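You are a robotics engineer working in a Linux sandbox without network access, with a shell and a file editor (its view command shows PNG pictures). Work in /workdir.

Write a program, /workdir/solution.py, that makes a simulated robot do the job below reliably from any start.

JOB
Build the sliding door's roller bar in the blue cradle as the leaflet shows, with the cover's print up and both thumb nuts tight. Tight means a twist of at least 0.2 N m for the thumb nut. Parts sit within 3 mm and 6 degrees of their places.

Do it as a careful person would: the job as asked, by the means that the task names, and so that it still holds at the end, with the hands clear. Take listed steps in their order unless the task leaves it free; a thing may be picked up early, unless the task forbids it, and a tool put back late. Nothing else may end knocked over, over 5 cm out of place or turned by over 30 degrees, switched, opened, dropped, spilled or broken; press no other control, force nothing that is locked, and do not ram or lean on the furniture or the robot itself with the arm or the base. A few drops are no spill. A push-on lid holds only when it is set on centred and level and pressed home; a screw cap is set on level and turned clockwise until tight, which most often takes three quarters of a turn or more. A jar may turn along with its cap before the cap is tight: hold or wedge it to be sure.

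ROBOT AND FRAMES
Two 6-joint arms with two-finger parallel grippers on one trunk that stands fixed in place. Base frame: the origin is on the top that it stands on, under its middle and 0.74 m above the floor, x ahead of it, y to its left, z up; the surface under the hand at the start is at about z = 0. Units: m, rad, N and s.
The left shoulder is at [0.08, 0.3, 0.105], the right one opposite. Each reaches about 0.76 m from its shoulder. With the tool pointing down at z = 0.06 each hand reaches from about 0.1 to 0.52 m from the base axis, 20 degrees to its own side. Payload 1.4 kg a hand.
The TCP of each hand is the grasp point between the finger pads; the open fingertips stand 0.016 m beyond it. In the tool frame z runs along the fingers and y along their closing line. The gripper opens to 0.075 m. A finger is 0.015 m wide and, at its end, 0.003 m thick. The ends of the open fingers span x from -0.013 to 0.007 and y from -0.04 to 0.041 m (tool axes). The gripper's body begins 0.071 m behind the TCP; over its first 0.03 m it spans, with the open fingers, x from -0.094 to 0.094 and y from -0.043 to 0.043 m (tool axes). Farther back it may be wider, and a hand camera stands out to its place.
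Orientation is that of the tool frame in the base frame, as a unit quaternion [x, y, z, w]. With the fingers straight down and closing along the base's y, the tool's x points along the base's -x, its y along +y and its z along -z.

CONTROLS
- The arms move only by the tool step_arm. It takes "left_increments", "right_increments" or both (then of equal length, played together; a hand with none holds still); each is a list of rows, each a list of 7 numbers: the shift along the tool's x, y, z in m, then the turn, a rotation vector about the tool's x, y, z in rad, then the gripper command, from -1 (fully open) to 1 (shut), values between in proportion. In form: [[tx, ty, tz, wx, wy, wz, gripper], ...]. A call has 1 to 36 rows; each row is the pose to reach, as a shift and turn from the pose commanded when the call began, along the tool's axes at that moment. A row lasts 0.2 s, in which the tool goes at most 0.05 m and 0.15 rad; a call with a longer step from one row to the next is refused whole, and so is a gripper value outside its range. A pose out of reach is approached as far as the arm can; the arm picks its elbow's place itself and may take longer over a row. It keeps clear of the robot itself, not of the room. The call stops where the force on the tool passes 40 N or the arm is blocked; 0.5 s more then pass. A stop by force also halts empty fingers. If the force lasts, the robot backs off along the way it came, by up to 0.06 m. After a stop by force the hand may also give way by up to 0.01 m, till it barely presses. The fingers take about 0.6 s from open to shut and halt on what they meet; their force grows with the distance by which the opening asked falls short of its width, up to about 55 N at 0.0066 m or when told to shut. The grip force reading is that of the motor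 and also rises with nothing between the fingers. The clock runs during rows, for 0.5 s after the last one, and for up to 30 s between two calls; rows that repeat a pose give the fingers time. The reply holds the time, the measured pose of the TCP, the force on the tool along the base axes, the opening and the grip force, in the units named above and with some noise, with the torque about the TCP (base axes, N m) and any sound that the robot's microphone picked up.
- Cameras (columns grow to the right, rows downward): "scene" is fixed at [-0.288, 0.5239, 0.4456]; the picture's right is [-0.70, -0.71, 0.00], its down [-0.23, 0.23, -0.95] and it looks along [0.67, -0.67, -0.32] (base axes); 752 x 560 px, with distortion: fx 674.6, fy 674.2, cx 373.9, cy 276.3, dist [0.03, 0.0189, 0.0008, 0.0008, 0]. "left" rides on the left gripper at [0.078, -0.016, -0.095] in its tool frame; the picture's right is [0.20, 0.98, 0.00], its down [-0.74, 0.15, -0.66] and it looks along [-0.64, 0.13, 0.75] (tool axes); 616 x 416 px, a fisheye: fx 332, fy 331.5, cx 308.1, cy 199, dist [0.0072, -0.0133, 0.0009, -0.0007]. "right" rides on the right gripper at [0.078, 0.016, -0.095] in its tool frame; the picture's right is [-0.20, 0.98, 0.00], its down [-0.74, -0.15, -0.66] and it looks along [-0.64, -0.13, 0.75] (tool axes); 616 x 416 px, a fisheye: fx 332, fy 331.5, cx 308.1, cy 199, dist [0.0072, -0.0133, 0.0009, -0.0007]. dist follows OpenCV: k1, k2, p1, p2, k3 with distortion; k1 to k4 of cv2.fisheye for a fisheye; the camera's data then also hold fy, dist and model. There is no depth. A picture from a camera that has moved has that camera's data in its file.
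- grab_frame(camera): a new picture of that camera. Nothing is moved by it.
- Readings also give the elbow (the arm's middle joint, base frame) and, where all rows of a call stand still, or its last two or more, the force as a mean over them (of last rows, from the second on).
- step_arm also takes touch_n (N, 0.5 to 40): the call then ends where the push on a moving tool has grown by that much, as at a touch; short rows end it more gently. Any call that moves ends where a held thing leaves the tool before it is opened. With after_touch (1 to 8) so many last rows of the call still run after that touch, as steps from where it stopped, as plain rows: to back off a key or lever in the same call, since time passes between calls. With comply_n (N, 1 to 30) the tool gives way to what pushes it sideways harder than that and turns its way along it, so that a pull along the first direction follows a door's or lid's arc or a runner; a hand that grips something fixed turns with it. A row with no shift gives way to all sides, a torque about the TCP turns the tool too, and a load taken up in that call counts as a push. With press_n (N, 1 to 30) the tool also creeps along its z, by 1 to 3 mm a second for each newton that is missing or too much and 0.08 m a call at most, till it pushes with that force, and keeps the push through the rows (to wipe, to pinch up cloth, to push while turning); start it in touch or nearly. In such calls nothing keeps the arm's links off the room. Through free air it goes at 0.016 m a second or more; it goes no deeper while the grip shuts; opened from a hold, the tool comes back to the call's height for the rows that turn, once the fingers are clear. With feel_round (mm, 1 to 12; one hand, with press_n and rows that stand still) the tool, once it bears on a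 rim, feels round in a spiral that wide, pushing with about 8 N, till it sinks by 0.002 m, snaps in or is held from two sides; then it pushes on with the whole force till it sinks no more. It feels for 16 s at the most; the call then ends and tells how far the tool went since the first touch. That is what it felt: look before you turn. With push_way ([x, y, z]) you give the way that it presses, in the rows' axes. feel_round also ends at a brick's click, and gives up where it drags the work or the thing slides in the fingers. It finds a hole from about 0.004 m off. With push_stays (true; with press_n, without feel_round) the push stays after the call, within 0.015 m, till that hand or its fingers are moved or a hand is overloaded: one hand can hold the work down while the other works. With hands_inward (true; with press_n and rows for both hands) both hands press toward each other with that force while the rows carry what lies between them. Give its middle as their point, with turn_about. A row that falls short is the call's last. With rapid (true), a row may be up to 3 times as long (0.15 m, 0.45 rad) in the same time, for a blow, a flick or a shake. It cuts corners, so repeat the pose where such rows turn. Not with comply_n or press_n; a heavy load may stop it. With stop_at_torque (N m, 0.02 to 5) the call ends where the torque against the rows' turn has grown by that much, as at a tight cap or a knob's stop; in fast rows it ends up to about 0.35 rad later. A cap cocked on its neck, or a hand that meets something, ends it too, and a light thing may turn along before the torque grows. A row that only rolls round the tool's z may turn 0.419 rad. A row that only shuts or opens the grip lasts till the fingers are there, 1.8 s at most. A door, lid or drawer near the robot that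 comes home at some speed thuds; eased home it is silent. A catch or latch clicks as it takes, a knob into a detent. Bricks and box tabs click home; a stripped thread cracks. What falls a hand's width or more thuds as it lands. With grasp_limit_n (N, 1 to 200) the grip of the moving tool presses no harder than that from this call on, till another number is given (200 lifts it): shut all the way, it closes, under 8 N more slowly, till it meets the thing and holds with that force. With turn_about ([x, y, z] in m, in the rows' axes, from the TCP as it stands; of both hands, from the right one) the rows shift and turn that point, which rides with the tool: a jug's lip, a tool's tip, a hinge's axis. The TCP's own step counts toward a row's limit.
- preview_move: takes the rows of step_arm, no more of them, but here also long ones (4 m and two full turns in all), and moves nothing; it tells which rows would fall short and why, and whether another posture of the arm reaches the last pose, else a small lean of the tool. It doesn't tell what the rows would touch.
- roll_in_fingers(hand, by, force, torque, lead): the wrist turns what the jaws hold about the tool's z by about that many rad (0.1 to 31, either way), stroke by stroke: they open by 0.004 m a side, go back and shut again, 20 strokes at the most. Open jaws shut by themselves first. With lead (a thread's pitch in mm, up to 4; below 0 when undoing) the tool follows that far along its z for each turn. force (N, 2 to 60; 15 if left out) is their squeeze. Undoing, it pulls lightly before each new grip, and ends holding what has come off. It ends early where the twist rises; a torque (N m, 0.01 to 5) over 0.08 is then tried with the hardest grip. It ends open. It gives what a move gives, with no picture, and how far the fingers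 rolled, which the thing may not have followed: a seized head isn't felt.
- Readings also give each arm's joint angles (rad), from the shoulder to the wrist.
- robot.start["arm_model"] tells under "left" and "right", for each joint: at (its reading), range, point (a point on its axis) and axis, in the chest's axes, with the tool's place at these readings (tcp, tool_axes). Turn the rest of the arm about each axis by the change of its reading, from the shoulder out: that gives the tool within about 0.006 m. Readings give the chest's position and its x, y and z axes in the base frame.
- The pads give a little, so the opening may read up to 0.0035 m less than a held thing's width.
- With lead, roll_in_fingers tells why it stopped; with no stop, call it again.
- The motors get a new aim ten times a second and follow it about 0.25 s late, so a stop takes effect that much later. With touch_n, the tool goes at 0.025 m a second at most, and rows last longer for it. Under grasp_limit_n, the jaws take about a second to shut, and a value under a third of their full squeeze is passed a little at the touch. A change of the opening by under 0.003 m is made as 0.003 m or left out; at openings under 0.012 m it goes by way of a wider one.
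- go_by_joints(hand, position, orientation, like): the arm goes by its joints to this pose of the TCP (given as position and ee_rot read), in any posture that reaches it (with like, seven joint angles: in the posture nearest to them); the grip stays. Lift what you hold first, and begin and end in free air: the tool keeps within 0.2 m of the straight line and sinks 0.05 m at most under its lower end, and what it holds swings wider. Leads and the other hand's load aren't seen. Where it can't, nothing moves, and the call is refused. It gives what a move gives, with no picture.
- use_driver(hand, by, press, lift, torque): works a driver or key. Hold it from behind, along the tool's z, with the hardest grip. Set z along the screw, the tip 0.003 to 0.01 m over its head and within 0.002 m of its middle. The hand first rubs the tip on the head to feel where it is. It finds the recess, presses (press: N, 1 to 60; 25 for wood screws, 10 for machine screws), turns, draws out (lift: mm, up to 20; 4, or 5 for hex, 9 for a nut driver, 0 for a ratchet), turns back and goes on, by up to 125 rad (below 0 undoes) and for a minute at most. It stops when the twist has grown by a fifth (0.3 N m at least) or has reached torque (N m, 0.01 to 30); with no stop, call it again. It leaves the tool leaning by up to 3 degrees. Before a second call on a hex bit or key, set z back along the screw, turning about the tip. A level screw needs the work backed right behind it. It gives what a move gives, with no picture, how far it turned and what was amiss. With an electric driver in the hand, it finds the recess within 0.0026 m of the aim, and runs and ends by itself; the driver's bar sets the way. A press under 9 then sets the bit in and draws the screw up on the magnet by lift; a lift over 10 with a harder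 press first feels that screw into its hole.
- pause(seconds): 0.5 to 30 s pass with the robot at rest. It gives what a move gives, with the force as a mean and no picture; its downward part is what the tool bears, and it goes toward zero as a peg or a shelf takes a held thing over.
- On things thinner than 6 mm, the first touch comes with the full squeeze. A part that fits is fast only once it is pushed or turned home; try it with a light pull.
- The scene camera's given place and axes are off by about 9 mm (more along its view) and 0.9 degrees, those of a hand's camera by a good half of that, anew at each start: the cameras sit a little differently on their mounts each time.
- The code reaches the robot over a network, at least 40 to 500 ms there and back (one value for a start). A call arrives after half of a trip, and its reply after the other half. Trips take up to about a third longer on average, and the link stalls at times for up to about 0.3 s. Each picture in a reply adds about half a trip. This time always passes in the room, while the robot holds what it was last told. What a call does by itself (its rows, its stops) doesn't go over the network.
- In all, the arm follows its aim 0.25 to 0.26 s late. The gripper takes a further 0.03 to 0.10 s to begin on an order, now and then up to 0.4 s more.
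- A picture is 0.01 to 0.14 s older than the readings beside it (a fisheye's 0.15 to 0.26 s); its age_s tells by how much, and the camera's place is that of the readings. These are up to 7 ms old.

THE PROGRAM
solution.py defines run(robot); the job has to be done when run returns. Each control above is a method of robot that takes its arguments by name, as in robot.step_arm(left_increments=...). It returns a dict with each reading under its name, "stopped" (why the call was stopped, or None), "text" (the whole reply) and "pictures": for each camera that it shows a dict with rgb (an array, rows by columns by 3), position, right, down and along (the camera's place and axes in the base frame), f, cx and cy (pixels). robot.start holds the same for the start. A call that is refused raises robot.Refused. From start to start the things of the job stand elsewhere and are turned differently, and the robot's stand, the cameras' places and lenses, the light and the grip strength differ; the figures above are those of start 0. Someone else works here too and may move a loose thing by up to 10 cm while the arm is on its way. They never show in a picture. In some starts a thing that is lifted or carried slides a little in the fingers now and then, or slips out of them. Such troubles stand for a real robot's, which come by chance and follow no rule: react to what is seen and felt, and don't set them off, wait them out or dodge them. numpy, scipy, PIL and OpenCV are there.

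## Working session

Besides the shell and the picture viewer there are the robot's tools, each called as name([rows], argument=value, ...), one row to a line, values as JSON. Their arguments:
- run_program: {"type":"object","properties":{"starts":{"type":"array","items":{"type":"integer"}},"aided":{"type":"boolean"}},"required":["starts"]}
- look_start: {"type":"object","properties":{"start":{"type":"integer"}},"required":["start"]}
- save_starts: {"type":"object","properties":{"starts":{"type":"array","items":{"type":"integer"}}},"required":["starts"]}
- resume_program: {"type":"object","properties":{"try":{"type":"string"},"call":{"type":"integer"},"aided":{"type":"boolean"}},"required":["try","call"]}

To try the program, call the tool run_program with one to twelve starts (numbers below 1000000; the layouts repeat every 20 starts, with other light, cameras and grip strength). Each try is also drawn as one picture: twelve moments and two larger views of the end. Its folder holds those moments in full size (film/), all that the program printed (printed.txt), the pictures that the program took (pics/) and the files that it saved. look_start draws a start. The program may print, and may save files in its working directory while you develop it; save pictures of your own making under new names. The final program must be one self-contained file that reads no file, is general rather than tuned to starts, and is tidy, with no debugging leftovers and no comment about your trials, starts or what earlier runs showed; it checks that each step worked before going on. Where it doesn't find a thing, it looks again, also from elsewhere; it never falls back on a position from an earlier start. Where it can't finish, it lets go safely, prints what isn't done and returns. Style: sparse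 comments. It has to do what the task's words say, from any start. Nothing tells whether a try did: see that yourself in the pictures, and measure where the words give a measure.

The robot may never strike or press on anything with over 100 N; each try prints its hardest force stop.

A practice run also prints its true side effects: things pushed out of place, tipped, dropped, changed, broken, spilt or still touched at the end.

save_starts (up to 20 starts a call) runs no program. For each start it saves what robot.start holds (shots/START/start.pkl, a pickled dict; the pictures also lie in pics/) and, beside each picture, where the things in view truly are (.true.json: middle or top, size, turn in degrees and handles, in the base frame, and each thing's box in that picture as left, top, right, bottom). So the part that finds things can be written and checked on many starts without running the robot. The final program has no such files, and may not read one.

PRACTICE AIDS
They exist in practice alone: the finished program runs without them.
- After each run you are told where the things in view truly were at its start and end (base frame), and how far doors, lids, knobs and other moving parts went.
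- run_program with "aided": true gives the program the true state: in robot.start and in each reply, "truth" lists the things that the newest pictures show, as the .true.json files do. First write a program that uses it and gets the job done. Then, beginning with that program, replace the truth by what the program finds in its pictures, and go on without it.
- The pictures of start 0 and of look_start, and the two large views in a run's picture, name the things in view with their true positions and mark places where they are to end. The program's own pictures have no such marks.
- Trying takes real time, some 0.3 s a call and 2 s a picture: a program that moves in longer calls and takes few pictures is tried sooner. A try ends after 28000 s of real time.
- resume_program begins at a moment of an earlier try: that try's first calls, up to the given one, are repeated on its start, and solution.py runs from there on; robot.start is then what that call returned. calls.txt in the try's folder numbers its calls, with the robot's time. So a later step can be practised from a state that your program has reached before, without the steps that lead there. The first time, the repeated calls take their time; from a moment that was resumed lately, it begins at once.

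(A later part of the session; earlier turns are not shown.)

```bash
cd /workdir && wc -l src/*.py dev/x_debug.py
```

```text
   89 src/a_math.py
   69 src/b_chain.py
  133 src/c_shapes.py
  148 src/d_view.py
   63 src/e_arm.py
  247 src/f_world.py
  228 src/g_scene.py
  157 src/h_room.py
  169 src/i_move.py
  224 src/j_job.py
   69 dev/x_debug.py
 1596 total
```

```bash
cd /workdir && cat src/a_*.py src/b_*.py src/c_*.py
```

```text
import copy
import itertools

import cv2
import numpy as np
from scipy.spatial import ConvexHull
from scipy.spatial.transform import Rotation

MM = 0.001
DEG = np.pi / 180
X, Y, Z = np.eye(3)
DOWN = np.diag([-1.0, 1.0, -1.0])


# ---------------------------------------------------------------- geometry

def skew(vector):
    return np.cross(np.eye(3), vector)


def spin(axis, angle):
    angle = np.asarray(angle, float)[..., None, None]
    k = skew(axis)
    return np.eye(3) + np.sin(angle) * k + (1 - np.cos(angle)) * (k @ k)


def frame(place=(0, 0, 0), axes=np.eye(3)):
    place = np.asarray(place, float)
    pose = np.zeros(np.broadcast_shapes(place.shape[:-1], axes.shape[:-2]) + (4, 4))
    pose[..., :3, :3] = axes
    pose[..., :3, 3] = place
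    pose[..., 3, 3] = 1
    return pose


def flat(x, y, z, yaw=0.0):
    return frame((x, y, z), spin(Z, yaw))


def nudge(six):
    return frame(six[:3], cv2.Rodrigues(np.array(six[3:], float))[0])


def offset(pose):
    return np.r_[pose[:3, 3], Rotation.from_matrix(pose[:3, :3]).as_rotvec()]


def adjoint(pose):
    out = np.zeros((6, 6))
    out[:3, :3] = out[3:, 3:] = pose[:3, :3]
    out[:3, 3:] = skew(pose[:3, 3]) @ pose[:3, :3]
    return out


def inv(pose):
    return np.linalg.inv(pose)


def apply(pose, points):
    return np.asarray(points, float) @ pose[..., :3, :3].swapaxes(-1, -2) + (
        pose[:3, 3] if pose.ndim == 2 else pose[..., None, :3, 3])


def shifted(pose, by):
    return frame(pose[..., :3, 3] + by, pose[..., :3, :3])


def norm(vectors):
    return np.linalg.norm(vectors, axis=-1)


def unit(vectors):
    return vectors / (norm(vectors)[..., None] + 1e-12)


def wrap(angle):
    return (angle + np.pi) % (2 * np.pi) - np.pi


def yaw_of(pose):
    return np.arctan2(pose[1, 0], pose[0, 0])


def tilt_of(pose):
    return np.arccos(np.clip(pose[2, 2], -1, 1))


def grid(*axes):
    return np.stack(np.meshgrid(*axes, indexing="ij"), -1).reshape(-1, len(axes))


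# ---------------------------------------------------------------- kinematics

ACTIVE = [0, 1, 3, 4, 5, 6]


class Chain:
    """An arm's nominal kinematics. Joint vectors and poses may come in stacks."""

    def __init__(self, model, chest):
        self.limits = np.array(model["range"])[ACTIVE]
        self.points = np.array(model["point"])[ACTIVE] + chest
        self.axes = unit(np.array(model["axis"])[ACTIVE])
        tool_axes = Rotation.from_matrix(np.array(model["tool_axes"]).T).as_matrix()
        self.home = frame(np.array(model["tcp"]) + chest, tool_axes)
        self.axes, self.points, self.home = self.joints(-np.array(model["at"])[ACTIVE])
        self.foot = self.points[0] * [1, 1, 0]

    def joints(self, q):
        pose, axes, points = np.eye(4), [], []
        for j, (axis, point) in enumerate(zip(self.axes, self.points)):
            turn = spin(axis, q[..., j])
            pose = pose @ frame(point - turn @ point, turn)
            axes.append(pose[..., :3, :3] @ axis)
            points.append(pose[..., :3, :3] @ point + pose[..., :3, 3])
        return np.stack(axes, -2), np.stack(points, -2), pose @ self.home

    def tool(self, q):
        return self.joints(q)[2]

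    def jacobian(self, q):
        """Shift and turn of the tool, in its own axes, for each joint."""
        axes, points, tool = self.joints(q)
        return np.vstack([(np.cross(axes, tool[:3, 3] - points) @ tool[:3, :3]).T, (axes @ tool[:3, :3]).T])

    def weight(self, q):
        """Rough gravity torque on each joint."""
        axes, points, tool = self.joints(q)
        hand = tool[..., :3, 3] - 0.11 * tool[..., :3, 2]
        masses = [(1, 1.4, points[..., 1:3, :].mean(-2)), (2, 0.9, points[..., 2:4, :].mean(-2)),
                  (3, 0.45, points[..., 4, :]), (5, 0.9, hand)]
        return sum((np.cross(at[..., None, :] - points, -9.8 * mass * Z) * axes).sum(-1) * (np.arange(6) <= last)
                   for last, mass, at in masses)

    def solve(self, tool):
        """Joint angles for a tool pose, elbow up; nan where it is out of reach."""
        p = self.points
        hub = np.array([p[5, 0], p[0, 1], p[4, 2]])
        wrist = (tool @ inv(self.home) @ np.r_[hub, 1])[..., :3] - self.foot
        heading = np.arctan2(wrist[..., 1], wrist[..., 0])
        axes = spin(Z, -heading) @ tool[..., :3, :3]
        along = axes[..., :, 2]
        pitch = np.arctan2(along[..., 0], along[..., 2]) % (2 * np.pi)
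        swing = np.arccos(np.clip(along[..., 1] * self.home[1, 2], -1, 1))
        rest = (spin(Y, pitch) @ spin(self.axes[4], swing)).swapaxes(-1, -2) @ axes @ self.home[:3, :3].T
        roll = np.arctan2(rest[..., 0, 2], rest[..., 0, 0]) * self.axes[5, 1]
        upper, fore, short = p[2, 2] - p[1, 2], p[3] - p[2], hub[2] - p[3, 2]
        lower = np.hypot(fore[0], fore[2])
        out = norm(wrist[..., :2]) - short * np.sin(pitch) - (p[1, 0] - p[0, 0])
        up = wrist[..., 2] - short * np.cos(pitch) - p[1, 2]
        cos = (out ** 2 + up ** 2 - upper ** 2 - lower ** 2) / (2 * upper * lower)
        bend = np.arccos(np.where(abs(cos) < 1, cos, np.nan))
        shoulder = np.arctan2(out, up) - np.arctan2(lower * np.sin(bend), upper + lower * np.cos(bend))
        elbow = bend - np.arctan2(fore[0], fore[2])
        return np.stack([heading * self.axes[0, 2], shoulder, elbow, pitch - shoulder - elbow, swing, roll], -1)

    def margin(self, q):
        return np.nan_to_num(np.minimum(q - self.limits[:, 0], self.limits[:, 1] - q).min(-1), nan=-1)


# ---------------------------------------------------------------- shapes (sizes in mm)

TABLE, BRASS, ORANGE, RED, BLACK, GREY, BLUE, OTHER, HIDDEN = range(9)


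def box(x, y, z):
    return grid(x, y, z) * MM


def ring(radius, z, at=(0, 0), sides=24):
    angle = np.arange(sides) * 2 * np.pi / sides
    radius *= (1 + 1 / np.cos(np.pi / sides)) / 2
    return np.c_[at[0] + radius * np.cos(angle), at[1] + radius * np.sin(angle), np.full(sides, z)] * MM


def drum(radius, low, high):
    return np.vstack([ring(radius, low), ring(radius, high)])


def pin(radius, top, at):
    return np.vstack([ring(r, z, at, 12) for r, z in ((radius, 4), (radius, top - 1.2), (radius - 1, top))])


def block(x, y, z, corner):
    return np.vstack([box((corner - x, x - corner), (-y, y), z), box((-x, x), (corner - y, y - corner), z)])


def oblong(x, y, z):
    return box(x, y, [z])[[0, 1, 3, 2]]


class Shape:
    """Convex solids and flat marks, with points strung along the edges and spread over the top."""

    def __init__(self, colour, solids, marks=(), step=3, turns=1):
        self.colour, self.turns = colour, turns
        self.spins = flat(0, 0, 0, np.arange(0, 360, 360 / (turns or 24)) * DEG)
        edges, planes = [], []
        for k, corners in enumerate(solids):
            hull = ConvexHull(corners)
            faces = hull.equations
            planes.append(faces[np.unique(faces.round(5) + 0.0, axis=0, return_index=True)[1]])
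            for i, m in grid(range(len(faces)), range(3)):
                one, two = faces[i, :3], faces[hull.neighbors[i, m], :3]
                if hull.neighbors[i, m] > i and one @ two < 0.99999:
                    edges.append((*corners[np.delete(hull.simplices[i], m)], one, two, one @ two < 0.8, k))
        for mark in marks:
            edges += [(a, b, Z, Z, True, -1) for a, b in zip(mark, np.roll(mark, 1, 0))]
        rows = []
        for a, b, *rest in edges:
            count = max(1, round(norm(b - a) / (step * MM)))
            rows += [(a + (b - a) * (i + 0.5) / count, unit(b - a), *rest) for i in range(count)]
        self.points, self.along, self.one, self.two, self.sharp, self.solid = map(np.array, zip(*rows))
        self.solids, self.planes = solids, np.vstack(planes)
        self.cuts = np.cumsum([0] + [len(p) for p in planes[:-1]])
        low, high = np.vstack(solids).min(0), np.vstack(solids).max(0)
        self.middle, self.size = (low + high) / 2, high - low
        self.radius = norm(self.size) / 2
        top = grid(*[np.arange(a + MM / 2, b, 1.5 * MM) for a, b in zip(low[:2], high[:2])], [-0.1])
        top[:, 2] = 10 - 10.1 * self.entry(10 * Z, top)
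        self.top = top[np.isfinite(top[:, 2])]
        face = self.top[np.random.default_rng(0).permutation(len(self.top))[:160]]
        for mark in marks:
            outline = (mark[:, :2] / MM).astype(np.float32)
            face = face[[cv2.pointPolygonTest(outline, tuple(p[:2] / MM), True) < -0.5 for p in face]]
        self.face = face

    def entry(self, eye, points, grow=0.0):
        """Share of the way from the eye to each point at which a solid is entered; inf for a miss."""
        gap = grow - self.planes[:, :3] @ eye - self.planes[:, 3]
        rate = (points - eye) @ self.planes[:, :3].T + 1e-15
        way = gap / rate
        into = np.maximum.reduceat(np.where(rate < 0, way, 0), self.cuts, 1)
        out = np.minimum.reduceat(np.where(rate < 0, np.inf, way), self.cuts, 1)
        return np.where(into < out, into, np.inf).min(1)

    def edges(self, eye):
        """Edge points that the eye sees, and which of them lie on the outline."""
        sight = unit(eye - self.points)
        one, two = (sight * self.one).sum(1), (sight * self.two).sum(1)
        rim = (one > 0) != (two > 0)
        index = np.nonzero(rim | (self.sharp & (one > 0.15) & (two > 0.15)))[0]
        entry = self.entry(eye, self.points[index], -0.15 * MM)
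        return index[entry >= 1], (rim[index] & np.isinf(entry))[entry >= 1]


AXLES = [(x, -10) for x in (-105, -45, 45, 105)]
STUDS = [(-75, 12), (75, 12)]
TONGUES = [(-142, 0), (142, 0)]
SADDLE = 24
PAD = np.array([0.5, 0, 10]) * MM
FINGER_CUTS = [(16, -5.1, 6.3, 2.9), (2.7, -16.9, 7.2, 4.7), (-9.3, -25, 6.8, 6.8), (-23.3, -35, 7.4, 11.5),
               (-39.3, -46.7, 7.3, 18.4), (-55.3, -67.5, 6.3, 25.5)]


def cradle_solids():
    solids = [box((-170, 170), (-40, 40), (0, 8))]
    for s in (-1, 1):
        across, lengthwise = (s * 68, s * 82), (-12, 12)
        solids += [box(across, (-31, 31), (8, SADDLE)), box((s * 140.4, s * 163), lengthwise, (8, SADDLE))]
        solids.append(np.vstack([box((s * 155.6, s * 163), lengthwise, [SADDLE]),
                                 box((s * 158, s * 163), lengthwise, [28])]))
        solids += [np.vstack([box(across, (u * 23.6, u * 31), [SADDLE]), box(across, (u * 26, u * 31), [28])])
                   for u in (-1, 1)]
    return solids


def finger(side):
    cuts = [box((a, b), (0.2 * side, thick * side), [z]) for z, a, b, thick in FINGER_CUTS]
    return Shape(BLACK, [np.vstack(pair) for pair in zip(cuts, cuts[1:])], step=2)


SHEET = box((-155, 155), (-23, 23), (0, 4))
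SHAPES = {
    "cradle": Shape(BLUE, cradle_solids(), [oblong((-50, 50), (-38.6, -25.1), 8.2)], 6),
    "plate": Shape(GREY, [SHEET, box((-8, 8), (-2, 2), (4, 15))]
                   + [box((x - 2, x + 2), (-8, 8), (4, 15)) for x, _ in TONGUES]
                   + [pin(4, 25, at) for at in AXLES] + [pin(3, 36, at) for at in STUDS], step=5),
    "cover": Shape(GREY, [SHEET], [ring(4.4, 4, at, 12) for at in AXLES] + [ring(3.4, 4, at, 12) for at in STUDS], 5),
    "bush": Shape(BRASS, [drum(9.5, 0, 2), drum(7, 2, 15)], [ring(4.4, 15, sides=16)], turns=0),
    "wheel": Shape(ORANGE, [drum(17.5, 0, 2), drum(14, 2, 10), drum(17.5, 10, 12)], [ring(7.4, 12)], turns=0),
    "spacer": Shape(BLACK, [drum(6.5, 0, 16)], [ring(3.4, 16, sides=16)], turns=0),
    "nut": Shape(BRASS, [drum(6, 0, 3), drum(12.5, 3, 14)], [ring(3.2, 14, sides=16)], turns=0),
    "buffer": Shape(GREY, [block(11, 19, (0, 15), 2.5)], [oblong((-2.4, 2.4), (-8.4, 8.4), 15)], turns=2),
    "guide": Shape(RED, [block(16, 13, (0, 15), 2), box((-11, 11), (-31, -13), (5.5, 9.5))],
                   [oblong((-8.4, 8.4), (-2.4, 2.4), 15)]),
}
LONG = ("cradle", "plate", "cover")
SMALL = [kind for kind in SHAPES if kind not in LONG]
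FINGERS = {side: finger(side) for side in (-1, 1)}
PALM = Shape(BLACK, [box((-72, 8), (-64, 64), (-110, -54))], step=8)
```

```bash
cd /workdir && cat src/d_*.py src/e_*.py src/f_*.py
```

```text
# ---------------------------------------------------------------- pictures

class Blob:
    """A patch of one colour, made of one or more loops of pixels."""

    def __init__(self, colour, loops, bare=1.0):
        self.colour, self.loops, self.bare = colour, loops, bare
        moments = cv2.moments(cv2.convexHull(np.vstack(loops).astype(np.float32)))
        self.area = moments["m00"] + 1e-9
        self.middle = np.array([moments["m10"], moments["m01"]]) / self.area

    def overlap(self, other):
        """Likeness in shape and size, from 0 to 1."""
        masks = np.zeros((2, 80, 80), np.uint8)
        for mask, blob in zip(masks, (self, other)):
            for loop in blob.loops:
                cv2.fillPoly(mask, [((loop - blob.middle) * 36 / self.area ** 0.5 + 40).astype(np.int32)], 1)
        return masks.all(0).sum() / masks.any(0).sum()


class View:
    """A hand camera's picture with the arm's state. Poses given to it are in the camera's frame."""

    def __init__(self, picture, arm):
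        self.rgb, self.arm, self.pose = picture["rgb"], arm, arm.hand() @ arm.mount()
        self.q, self.slack, self.width = arm.q, arm.q - arm.aim, arm.width
        self.focal = np.array([picture["f"], picture["fy"]])
        self.centre = np.array([picture["cx"], picture["cy"]])
        self.bend = np.r_[np.array(picture["dist"])[::-1], 1]
        self.corner = np.array(self.rgb.shape[1::-1]) - 1
        self.mix, self.colours, self.blobs = np.eye(3), None, []

    def project(self, points):
        out = np.hypot(points[..., 0], points[..., 1]) + 1e-12
        angle = np.arctan2(out, points[..., 2])
        scale = angle * np.polyval(self.bend, np.minimum(angle, 1.4) ** 2) / out
        return points[..., :2] * scale[..., None] * self.focal + self.centre

    def slope(self, pose, points):
        """Pixels of the points, and how they follow a nudge of their pose."""
        seen = apply(pose, points)
        pixels = self.project(seen)
        shift = np.stack([(self.project(seen + 1e-6 * axis) - pixels) / 1e-6 for axis in pose[:3, :3].T], -1)
        return pixels, np.concatenate([shift, np.cross(points[:, None], shift)], -1)

    def ground(self, pixels, z):
        """Where pixels' rays meet a level plane in the base frame; far off if they don't."""
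        off = (pixels - self.centre) / self.focal
        angle = out = norm(off) + 1e-12
        for _ in range(4):
            angle = out / np.polyval(self.bend, angle ** 2)
        rays = np.concatenate([off * (np.sin(angle) / out)[..., None], np.cos(angle)[..., None]], -1)
        rays = rays @ self.pose[:3, :3].T
        return self.pose[:3, 3] + rays * ((z - self.pose[2, 3]) / np.minimum(rays[..., 2], -0.01))[..., None]

    def sees(self, pose):
        return inv(self.pose) @ pose

    def range(self, pose):
        return norm(pose[:3, 3] - self.pose[:3, 3])

    def colour_at(self, points):
        pixels = self.project(points)
        column, row = np.moveaxis(np.clip(pixels + 0.5, 0, self.corner).astype(int), -1, 0)
        return self.colours[row, column]

    def silhouette(self, shape, pose):
        mask = np.zeros(self.rgb.shape[:2], np.uint8)
        for k, corners in enumerate(shape.solids):
            seen = apply(pose, np.vstack([corners, shape.points[shape.solid == k]]))
            seen = seen[seen[:, 2] > 0.005]
            if len(seen) > 2:
                loop = seen[cv2.convexHull((seen[:, :2] / seen[:, 2:]).astype(np.float32), returnPoints=False)[:, 0]]
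                loop = np.linspace(loop, np.roll(loop, -1, 0), 5, axis=1).reshape(-1, 3)
                cv2.fillPoly(mask, [(self.project(loop) * 8).astype(np.int32)], 1, shift=3)
        return mask

    def outline(self, shape, pose):
        pixels = [self.project(apply(pose, corners)).astype(np.float32) for corners in shape.solids]
        return Blob(shape.colour, [cv2.convexHull(corners)[:, 0] for corners in pixels])

    def gripper(self):
        eye = inv(self.arm.mount())
        return [(shape, eye @ frame(Y * side * self.width / 2)) for side, shape in FINGERS.items()] + [(PALM, eye)]

    def tones(self):
        log = np.log(cv2.GaussianBlur(self.rgb.astype(np.float32), (0, 0), 0.8) + 8)
        return np.dstack([log[..., 1], log[..., 0] - log[..., 1], log[..., 2] - log[..., 1]])

    def hidden(self):
        return cv2.dilate(sum(self.silhouette(*part) for part in self.gripper()), np.ones((5, 5))) > 0

    def ground_tones(self):
        pixels = grid(np.arange(4, self.corner[0], 8), np.arange(4, self.corner[1], 8))
        column, row = pixels[norm(self.ground(pixels, 0)[:, :2] - [0.3, 0]) < 0.3].T
        return self.tones()[row, column][~self.hidden()[row, column]]

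    def classify(self):
        """Sorts the pixels by colour, taking the table's colour as the reference."""
        tone, hidden = self.tones(), self.hidden()
        light, red, blue = np.moveaxis(tone - self.arm.table.astype(np.float32), -1, 0)
        hue, strength = np.degrees(np.arctan2(-blue, red)), np.hypot(red, blue)
        self.colours = np.select(
            [hidden, (strength > 0.42) & (hue > 65) & (hue < 100), (strength > 0.3) & (hue > 20) & (hue < 63),
             (strength > 0.4) & (abs(hue) < 20), (red < -0.3) & (blue > 0.2), (light < -0.75) & (strength < 0.36),
             (blue - red > 0.11) & (strength < 0.4), strength < 0.13],
            [HIDDEN, BRASS, ORANGE, RED, BLUE, BLACK, GREY, TABLE], OTHER).astype(np.uint8)
        self.colours[:2] = self.colours[-2:] = self.colours[:, :2] = self.colours[:, -2:] = HIDDEN
        # Shadows change brightness only, so brightness counts less in finding edges.
        shade = unit(np.exp([self.arm.table[1], 0, self.arm.table[2]]))
        self.mix = (np.eye(3) - 0.7 * np.outer(shade, shade)).astype(np.float32)
        self.blobs = self.find_blobs()

    def patches(self, colour):
        mask = (self.colours == colour) | (self.colours == BLACK) & (colour == GREY)
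        mask = cv2.morphologyEx(mask.astype(np.uint8), cv2.MORPH_OPEN, np.ones((3, 3)))
        return cv2.findContours(mask, cv2.RETR_EXTERNAL, cv2.CHAIN_APPROX_NONE)[0]

    def find_blobs(self):
        found = []
        for colour in (BRASS, ORANGE, RED, BLACK, GREY):
            for contour in self.patches(colour):
                if not 30 < cv2.contourArea(cv2.convexHull(contour)) < min(20000, 1.5 * cv2.contourArea(contour)):
                    continue
                edge = contour[:, 0]
                outward = unit(edge - edge.mean(0))
                column, row = np.clip(edge + 3 * outward + 0.5, 0, self.corner).astype(int).T
                around = self.colours[row, column]
                if (around == HIDDEN).mean() < 0.03:
                    found.append(Blob(colour, [edge + 0.7 * outward], (around == TABLE).mean()))
        return found

    def find_edges(self, image, pixels, normals, reach):
        """How far along each normal the best edge lies, and its contrast."""
        steps = np.arange(-np.ceil(reach) - 2.5, np.ceil(reach) + 2.6, 0.5)
        profile = 0
        for aside in (-1.5, -0.5, 0.5, 1.5):
            line = pixels[:, None] + normals[:, None] * steps[:, None] + (normals[:, ::-1] * [aside, -aside])[:, None]
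            profile += cv2.remap(image, line.astype(np.float32), None, cv2.INTER_LINEAR, None, cv2.BORDER_REPLICATE)
        rise = 2 * (profile[:, 3:-1] - profile[:, 1:-3]) + profile[:, 4:] - profile[:, :-4]
        rise, steps = norm(rise @ self.mix) / 16, steps[3:-3]
        before, here, after = rise[:, :-2], rise[:, 1:-1], rise[:, 2:]
        merit = ((here >= before) & (here > after)) * np.sqrt(here) * np.exp(-0.5 * (steps / reach) ** 2)
        best = np.arange(len(pixels)), merit.argmax(1)
        fine = 0.25 * (before - after)[best] / np.minimum((before - 2 * here + after)[best], -1e-6)
        return steps[best[1]] + np.clip(fine, -0.5, 0.5), here[best] * (merit[best] > 0)


# ---------------------------------------------------------------- arms

# An arm's errors: its stand, joint zeros, give under friction, sag under weight, play, camera mount.
STAND, ZERO, GIVE, SAG, PLAY, MOUNT = (slice(k, k + 6) for k in range(0, 36, 6))
ERROR_MEAN = np.r_[0, 0, 0, 0, -0.011, 0, np.zeros(6), 0.42, 0, 0, 0.05, 0.2, 0.1, 0, 0, 0, 0.01, 0.012, np.zeros(13)]
ERROR_SPREAD = np.r_[[0.004] * 3, [0.007] * 3, 0.025, 0.012, 0.012, [0.045] * 3, 0.15, 0.08, 0.08, 0.1, 0.15, 0.3,
                     0, 0.001, 0.001, 0.004, 0.004, 0, [0.0012] * 3, [0.0025] * 3, 0.0035, 0.0035, 0.007, [0.006] * 3]
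FRICTION = np.array([0.007, 0.018, 0.014, 0.012, 0.010, 0.011])
OPEN = 0.075


class Arm:
    """Readings, commanded posture and estimated errors of one arm."""

    def __init__(self, start, side):
        self.side, self.inward = side, -1 if side == "left" else 1
        self.chain = Chain(start["arm_model"][side], np.array(start["chest position"]))
        self.errors, self.at, self.table = ERROR_MEAN.copy(), None, None
        self.grip, self.held = -1.0, None
        self.lags, self.ways = np.array([-FRICTION, FRICTION]), np.ones(6, int)
        self.read(start)
        self.aim = self.noted = self.q
        picture = start["pictures"][side]
        axes = Rotation.from_matrix(np.array([picture[key] for key in ("right", "down", "along")]).T).as_matrix()
        self.camera = inv(self.chain.tool(self.q)) @ frame(picture["position"], axes)

    def read(self, reply):
        q = np.array(reply[self.side + "_joint angles"])[ACTIVE]
        tool, slope = self.chain.tool(q), self.chain.jacobian(q)[:3]
        miss = (reply[self.side + "_position"] - tool[:3, 3]) @ tool[:3, :3]
        self.q = q + slope.T @ np.linalg.solve(slope @ slope.T + 0.01 * np.eye(3), miss)
        self.width = reply[self.side + "_grip_width"]
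        self.force = np.array(reply[self.side + "_wrist_force"])

    def mount(self):
        return self.camera @ nudge(self.errors[MOUNT])

    def stand(self):
        return frame(self.chain.foot) @ nudge(self.errors[STAND]) @ frame(-self.chain.foot)

    def bending(self, q, slack=0.0):
        e = self.errors
        return e[ZERO] + e[GIVE] * slack + e[SAG] * self.chain.weight(q) + e[PLAY]

    def hand_at(self, q, slack=0.0):
        """Where the tool truly is at these joint readings."""
        return self.stand() @ self.chain.tool(q + self.bending(q, slack))

    def hand(self):
        return self.hand_at(self.q, self.q - self.aim)

    def posture(self, hand, slack=0.0):
        """Joint readings at which the tool truly has this pose."""
        q = self.chain.solve(inv(self.stand()) @ hand)
        return q - self.bending(q - self.errors[ZERO], slack)

    def slope(self, q, slack):
        """How the true tool pose follows the errors."""
        joints = self.chain.jacobian(q + self.bending(q, slack))
        stand = adjoint(inv(self.hand_at(q, slack)) @ frame(self.chain.foot))
        return np.hstack([stand, joints, joints * slack, joints * self.chain.weight(q), joints, np.zeros((6, 6))])


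# ---------------------------------------------------------------- what is known

UPRIGHT = np.array([0, 0, 0.1 * MM, 0.002, 0.002, 0])
KINDS_OF = {colour: [kind for kind in SMALL if SHAPES[kind].colour == colour]
            for colour in (BRASS, ORANGE, RED, BLACK, GREY)}


class Thing:
    """Its pose is in the base frame or, while an arm holds it, in that arm's tool frame."""

    def __init__(self, kind, pose, shape=None, holder=None):
        self.kind, self.pose, self.shape, self.holder = kind, pose, shape or SHAPES[kind], holder
        self.at, self.fitted, self.sightings, self.nearest = None, False, 0, np.inf

    def middle(self):
        return apply(self.pose, self.shape.middle)


class Estimate:
    """One Kalman filter over both arms' errors and the poses of all things."""

    def __init__(self, arms):
        self.arms, self.things = arms, []
        self.cov = np.diag(np.tile(ERROR_SPREAD, 2) ** 2)
        for k, arm in enumerate(arms):
            arm.at = np.arange(36) + 36 * k

    def all(self, *kinds):
        return [thing for thing in self.things if thing.kind in kinds]

    def add(self, thing, spread):
        thing.at = len(self.cov) + np.arange(6)
        self.things.append(thing)
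        self.cov = np.pad(self.cov, (0, 6))
        self.loosen(thing, spread)
        return thing

    def forget(self, thing):
        self.cov = np.delete(np.delete(self.cov, thing.at, 0), thing.at, 1)
        self.things.remove(thing)
        for k, other in enumerate(self.things):
            other.at = 72 + 6 * k + np.arange(6)

    def loosen(self, thing, spread):
        self.cov[thing.at, thing.at] += np.asarray(spread) ** 2

    def shift(self, change):
        for arm in self.arms:
            arm.errors = arm.errors + change[arm.at]
        for thing in self.things:
            thing.pose = thing.pose @ nudge(change[thing.at])

    def update(self, measure, rounds):
        """Iterated update; measure(round) yields (slope, information, gradient) for each piece of evidence."""
        total = np.zeros(len(self.cov))
        for setting in rounds:
            information, gradient = np.zeros_like(self.cov), np.zeros_like(total)
            for slope, weight, pull in measure(setting):
                used = np.nonzero(slope.any(0))[0]
                information[np.ix_(used, used)] += slope[:, used].T @ weight @ slope[:, used]
                gradient += slope.T @ pull
            system = np.eye(len(total)) + self.cov @ information
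            step = -np.linalg.solve(system, self.cov @ gradient + total)
            self.shift(step)
            total += step
        self.cov = np.linalg.solve(system, self.cov)
        self.cov = (self.cov + self.cov.T) / 2

    def travelled(self, arm, q):
        """The joints' play is less and less the same as the arm moves on."""
        keep, at = 0.98 * np.exp(-norm(q - arm.noted) / 0.5), arm.at[PLAY]
        arm.errors[PLAY] *= keep
        arm.noted = q
        self.cov[at] *= keep
        self.cov[:, at] *= keep
        self.cov[at, at] += (1 - keep ** 2) * ERROR_SPREAD[PLAY] ** 2

    def hand_over(self, thing, arm, taken):
        """Moves a thing's pose from the base frame into the tool frame, or back."""
        self.travelled(arm, arm.q)
        within = inv(arm.hand()) @ thing.pose if taken else thing.pose
        link = np.eye(len(self.cov))
        link[np.ix_(thing.at, arm.at)] = adjoint(inv(within)) @ arm.slope(arm.q, arm.q - arm.aim) * (-1 if taken else 1)
        self.cov = link @ self.cov @ link.T
        thing.pose, thing.holder, arm.held = (within, arm, thing) if taken else (arm.hand() @ within, None, None)

    def loosen_in_hand(self, thing, spread):
        """As loosen, with the spread given along and about the tool's axes."""
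        axes = np.kron(np.eye(2), thing.pose[:3, :3].T) * spread
        self.cov[np.ix_(thing.at, thing.at)] += axes @ axes.T

    def squeeze(self, thing, grip):
        """The fingers centre what they hold and square it to themselves."""
        centre, across = apply(grip, PAD), grip[:3, 1]
        if not thing.shape.turns:
            across = unit(thing.pose[1, :3] * [1, 1, 0])
        self.loosen_in_hand(thing, [0.3 * MM, 5 * MM, 0.2 * MM, 0.05, 0.01, 0.1])

        def measure(_):
            axes, slope = thing.pose[:3, :3], np.zeros((3, len(self.cov)))
            slope[0, thing.at] = np.r_[axes[1], -axes[1] @ skew(centre)]
            slope[1:, thing.at[3:]] = -axes[::2] @ skew(across)
            weight = np.diag(np.array([0.15 * MM, 0.01, 0.01]) ** -2)
            yield slope, weight, weight @ np.r_[apply(thing.pose, centre)[1], axes[::2] @ across]

        self.update(measure, range(2))

    def sights(self, view, things):
        """Each thing's pose in the camera's frame, and how that follows the state."""
        arm, mount = view.arm, view.arm.mount()
        view.pose = arm.hand_at(view.q, view.slack) @ mount
        moving = adjoint(inv(mount)) @ arm.slope(view.q, view.slack)
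        for thing in things:
            pose = inv(mount if thing.holder else view.pose) @ thing.pose
            slope, back = np.zeros((6, len(self.cov))), -adjoint(inv(pose))
            if not thing.holder:
                slope[:, arm.at] = back @ moving
            slope[:, arm.at[MOUNT]] = back
            if thing.at is not None:
                slope[:, thing.at] = np.eye(6)
            yield pose, slope

    def spots(self, view, things):
        """The things' middles in the picture, and how those follow the state."""
        pixels, slopes = np.zeros((len(things), 2)), np.zeros((len(things), 2, len(self.cov)))
        for k, (pose, slope) in enumerate(self.sights(view, things)):
            pixel, local = view.slope(pose, things[k].shape.middle[None])
            pixels[k], slopes[k] = pixel[0], local[0] @ slope
        return pixels, slopes

    def pair(self, view, blobs):
        """The largest set of (thing, blob) pairs that agree with one camera pose."""
        things = [t for t in self.all(*SMALL) if not t.holder]
        pixels, slopes = self.spots(view, things)
        areas = [view.outline(t.shape, view.sees(t.pose)).area for t in things]
        options = np.array([(i, j) for i, t in enumerate(things) for j, b in enumerate(blobs)
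                            if b.colour == t.shape.colour and 0.68 < b.area / areas[i] < 1.4
                            and norm(b.middle - pixels[i]) < 120]).reshape(-1, 2)
        if not len(options):
            return []
        slopes = slopes[options[:, 0]].reshape(2 * len(options), -1)
        noise = np.repeat([1.0 + 0.06 * blobs[j].area ** 0.5 for j in options[:, 1]], 2)
        start = np.array([blobs[j].middle - pixels[i] for i, j in options]), slopes @ self.cov @ slopes.T
        rows = np.arange(len(noise)).reshape(-1, 2)
        best = 0, []
        for first in range(len(options)):
            miss, spread = start[0], start[1] + np.diag(noise ** 2)
            free, chosen, score = np.ones(len(options), bool), [], 0
            while free.any():
                own = inv(spread[rows[:, :, None], rows[:, None]] + 1e-6 * np.eye(2))
                cost = np.where(free, np.einsum("ni,nij,nj->n", miss, own, miss), np.inf)
                k = cost.argmin() if chosen else first
                if cost[k] > 13:
                    break
                gain = spread[:, rows[k]] @ own[k]
                miss, spread = miss - (gain @ miss[k]).reshape(-1, 2), spread - gain @ spread[rows[k]]
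                free &= (options != options[k]).all(1)
                chosen.append(k)
                score += 16 - cost[k]
            best = max(best, (score, chosen))
        return [(things[i], blobs[j]) for i, j in options[best[1]]]

    def centre_on(self, view, pairs):
        def measure(_):
            for (_, blob), pixel, slope in zip(pairs, *self.spots(view, [thing for thing, _ in pairs])):
                weight = (1.0 + 0.06 * blob.area ** 0.5) ** -2
                yield slope, weight * np.eye(2), weight * (pixel - blob.middle)

        self.update(measure, range(2))
        list(self.sights(view, []))

    def blockers(self, view):
        things = [t for t in self.things if t.holder in (None, view.arm)]
        return view.gripper() + [(t.shape, pose) for t, (pose, _) in zip(things, self.sights(view, things))]

    @staticmethod
    def in_sight(view, shape, pose, points, blockers):
        """Which of a shape's points are in the picture and not behind something else."""
        seen = apply(pose, points)
        pixels = view.project(seen)
        clear = (pixels > 4).all(1) & (pixels < view.corner - 4).all(1)
        for other, place in blockers:
            middle = apply(place, other.middle)
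            near = clear & (norm(np.cross(unit(seen), middle)) < other.radius + 2 * MM)
            if near.any() and not (other is shape and np.allclose(place, pose, atol=1e-4)):
                back = inv(place)
                targets = apply(back, seen[near])
                within = other.entry(back[:3, 3], targets, 0.7 * MM)
                clear[near] = (within > 1 - 1.5 * MM / norm(seen[near]))
        return clear

    def visible_edges(self, view, shape, pose, blockers):
        index, outline = shape.edges(inv(pose)[:3, 3])
        clear = self.in_sight(view, shape, pose, shape.points[index], blockers)
        clear &= norm(np.cross(unit(apply(pose, shape.points[index])), shape.along[index] @ pose[:3, :3].T)) > 0.3
        return index[clear], outline[clear]

    @staticmethod
    def match(view, image, shape, pose, index, reach):
        """For edge points: the miss in pixels, its slope, the contrast, and the sign of an outward miss."""
        pixels, slope = view.slope(pose, shape.points[index])
        normals = unit((slope[..., :3] @ shape.along[index][..., None])[..., 0])[:, ::-1] * [1, -1]
        miss, contrast = view.find_edges(image, pixels, normals, reach)
        slope = (normals[..., None] * slope).sum(1)
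        return -miss, slope, contrast, normals, np.sign((slope[:, :3] * (shape.one + shape.two)[index]).sum(1))

    def trace(self, view, things, reaches):
        """Fits the things' edges to the picture. Gives for each the share of its outline that was found."""
        image, edges, found = view.rgb.astype(np.float32), {}, {}

        def measure(reach):
            if reach in (reaches[0], reaches[-2]):
                blockers = self.blockers(view)
                for thing, (pose, _) in zip(things, self.sights(view, things)):
                    edges[thing] = self.visible_edges(view, thing.shape, pose, blockers)
            for thing, (pose, chain) in zip(things, self.sights(view, things)):
                index, outline = edges[thing]
                if reach > 2 or thing.kind == "finger":
                    index, outline = index[outline], outline[outline]
                if outline.sum() < 8:
                    continue
                miss, slope, contrast, normals, outward = self.match(view, image, thing.shape, pose, index, reach)
                found[thing] = ((abs(miss) < 1) & (contrast > 2))[outline].mean()
                weight = np.clip((contrast - 1.5) / 5, 0, 1) / (1 + (miss / (0.3 * reach)) ** 2) ** 2 / 0.5 ** 2
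                if reach <= 2 and found[thing] < 0.4:
                    continue
                # All edges of a thing share a small shift and a swelling.
                slope = np.c_[slope, normals, outward * outline]
                full = slope.T @ (np.c_[slope, miss] * weight[:, None])
                full[6:, 6:9] += np.diag(np.array([0.2, 0.2, 0.3]) ** -2)
                full = full[:6] - full[:6, 6:9] @ np.linalg.solve(full[6:, 6:9], full[6:])
                yield chain, full[:, :6], full[:, 9]

        self.update(measure, reaches)
        list(self.sights(view, []))
        return found

    def fit_mount(self, views):
        """Finds the camera's place on the hand from the fingers, which stay dark in all pictures."""
        view = copy.copy(views[0])
        lightest = np.max([v.rgb.mean(2) for v in views], 0)
        dark = np.percentile(lightest[view.hidden()], 15)
        view.rgb = np.dstack([3 * np.clip(lightest, dark + 20, dark + 80)] * 3)
        fingers = [Thing("finger", frame(Y * side * view.width / 2), shape, view.arm) for side, shape in FINGERS.items()]
        return self.trace(view, fingers, [30, 30, 24, 18, 12, 8, 5, 3, 2, 1.5])
```

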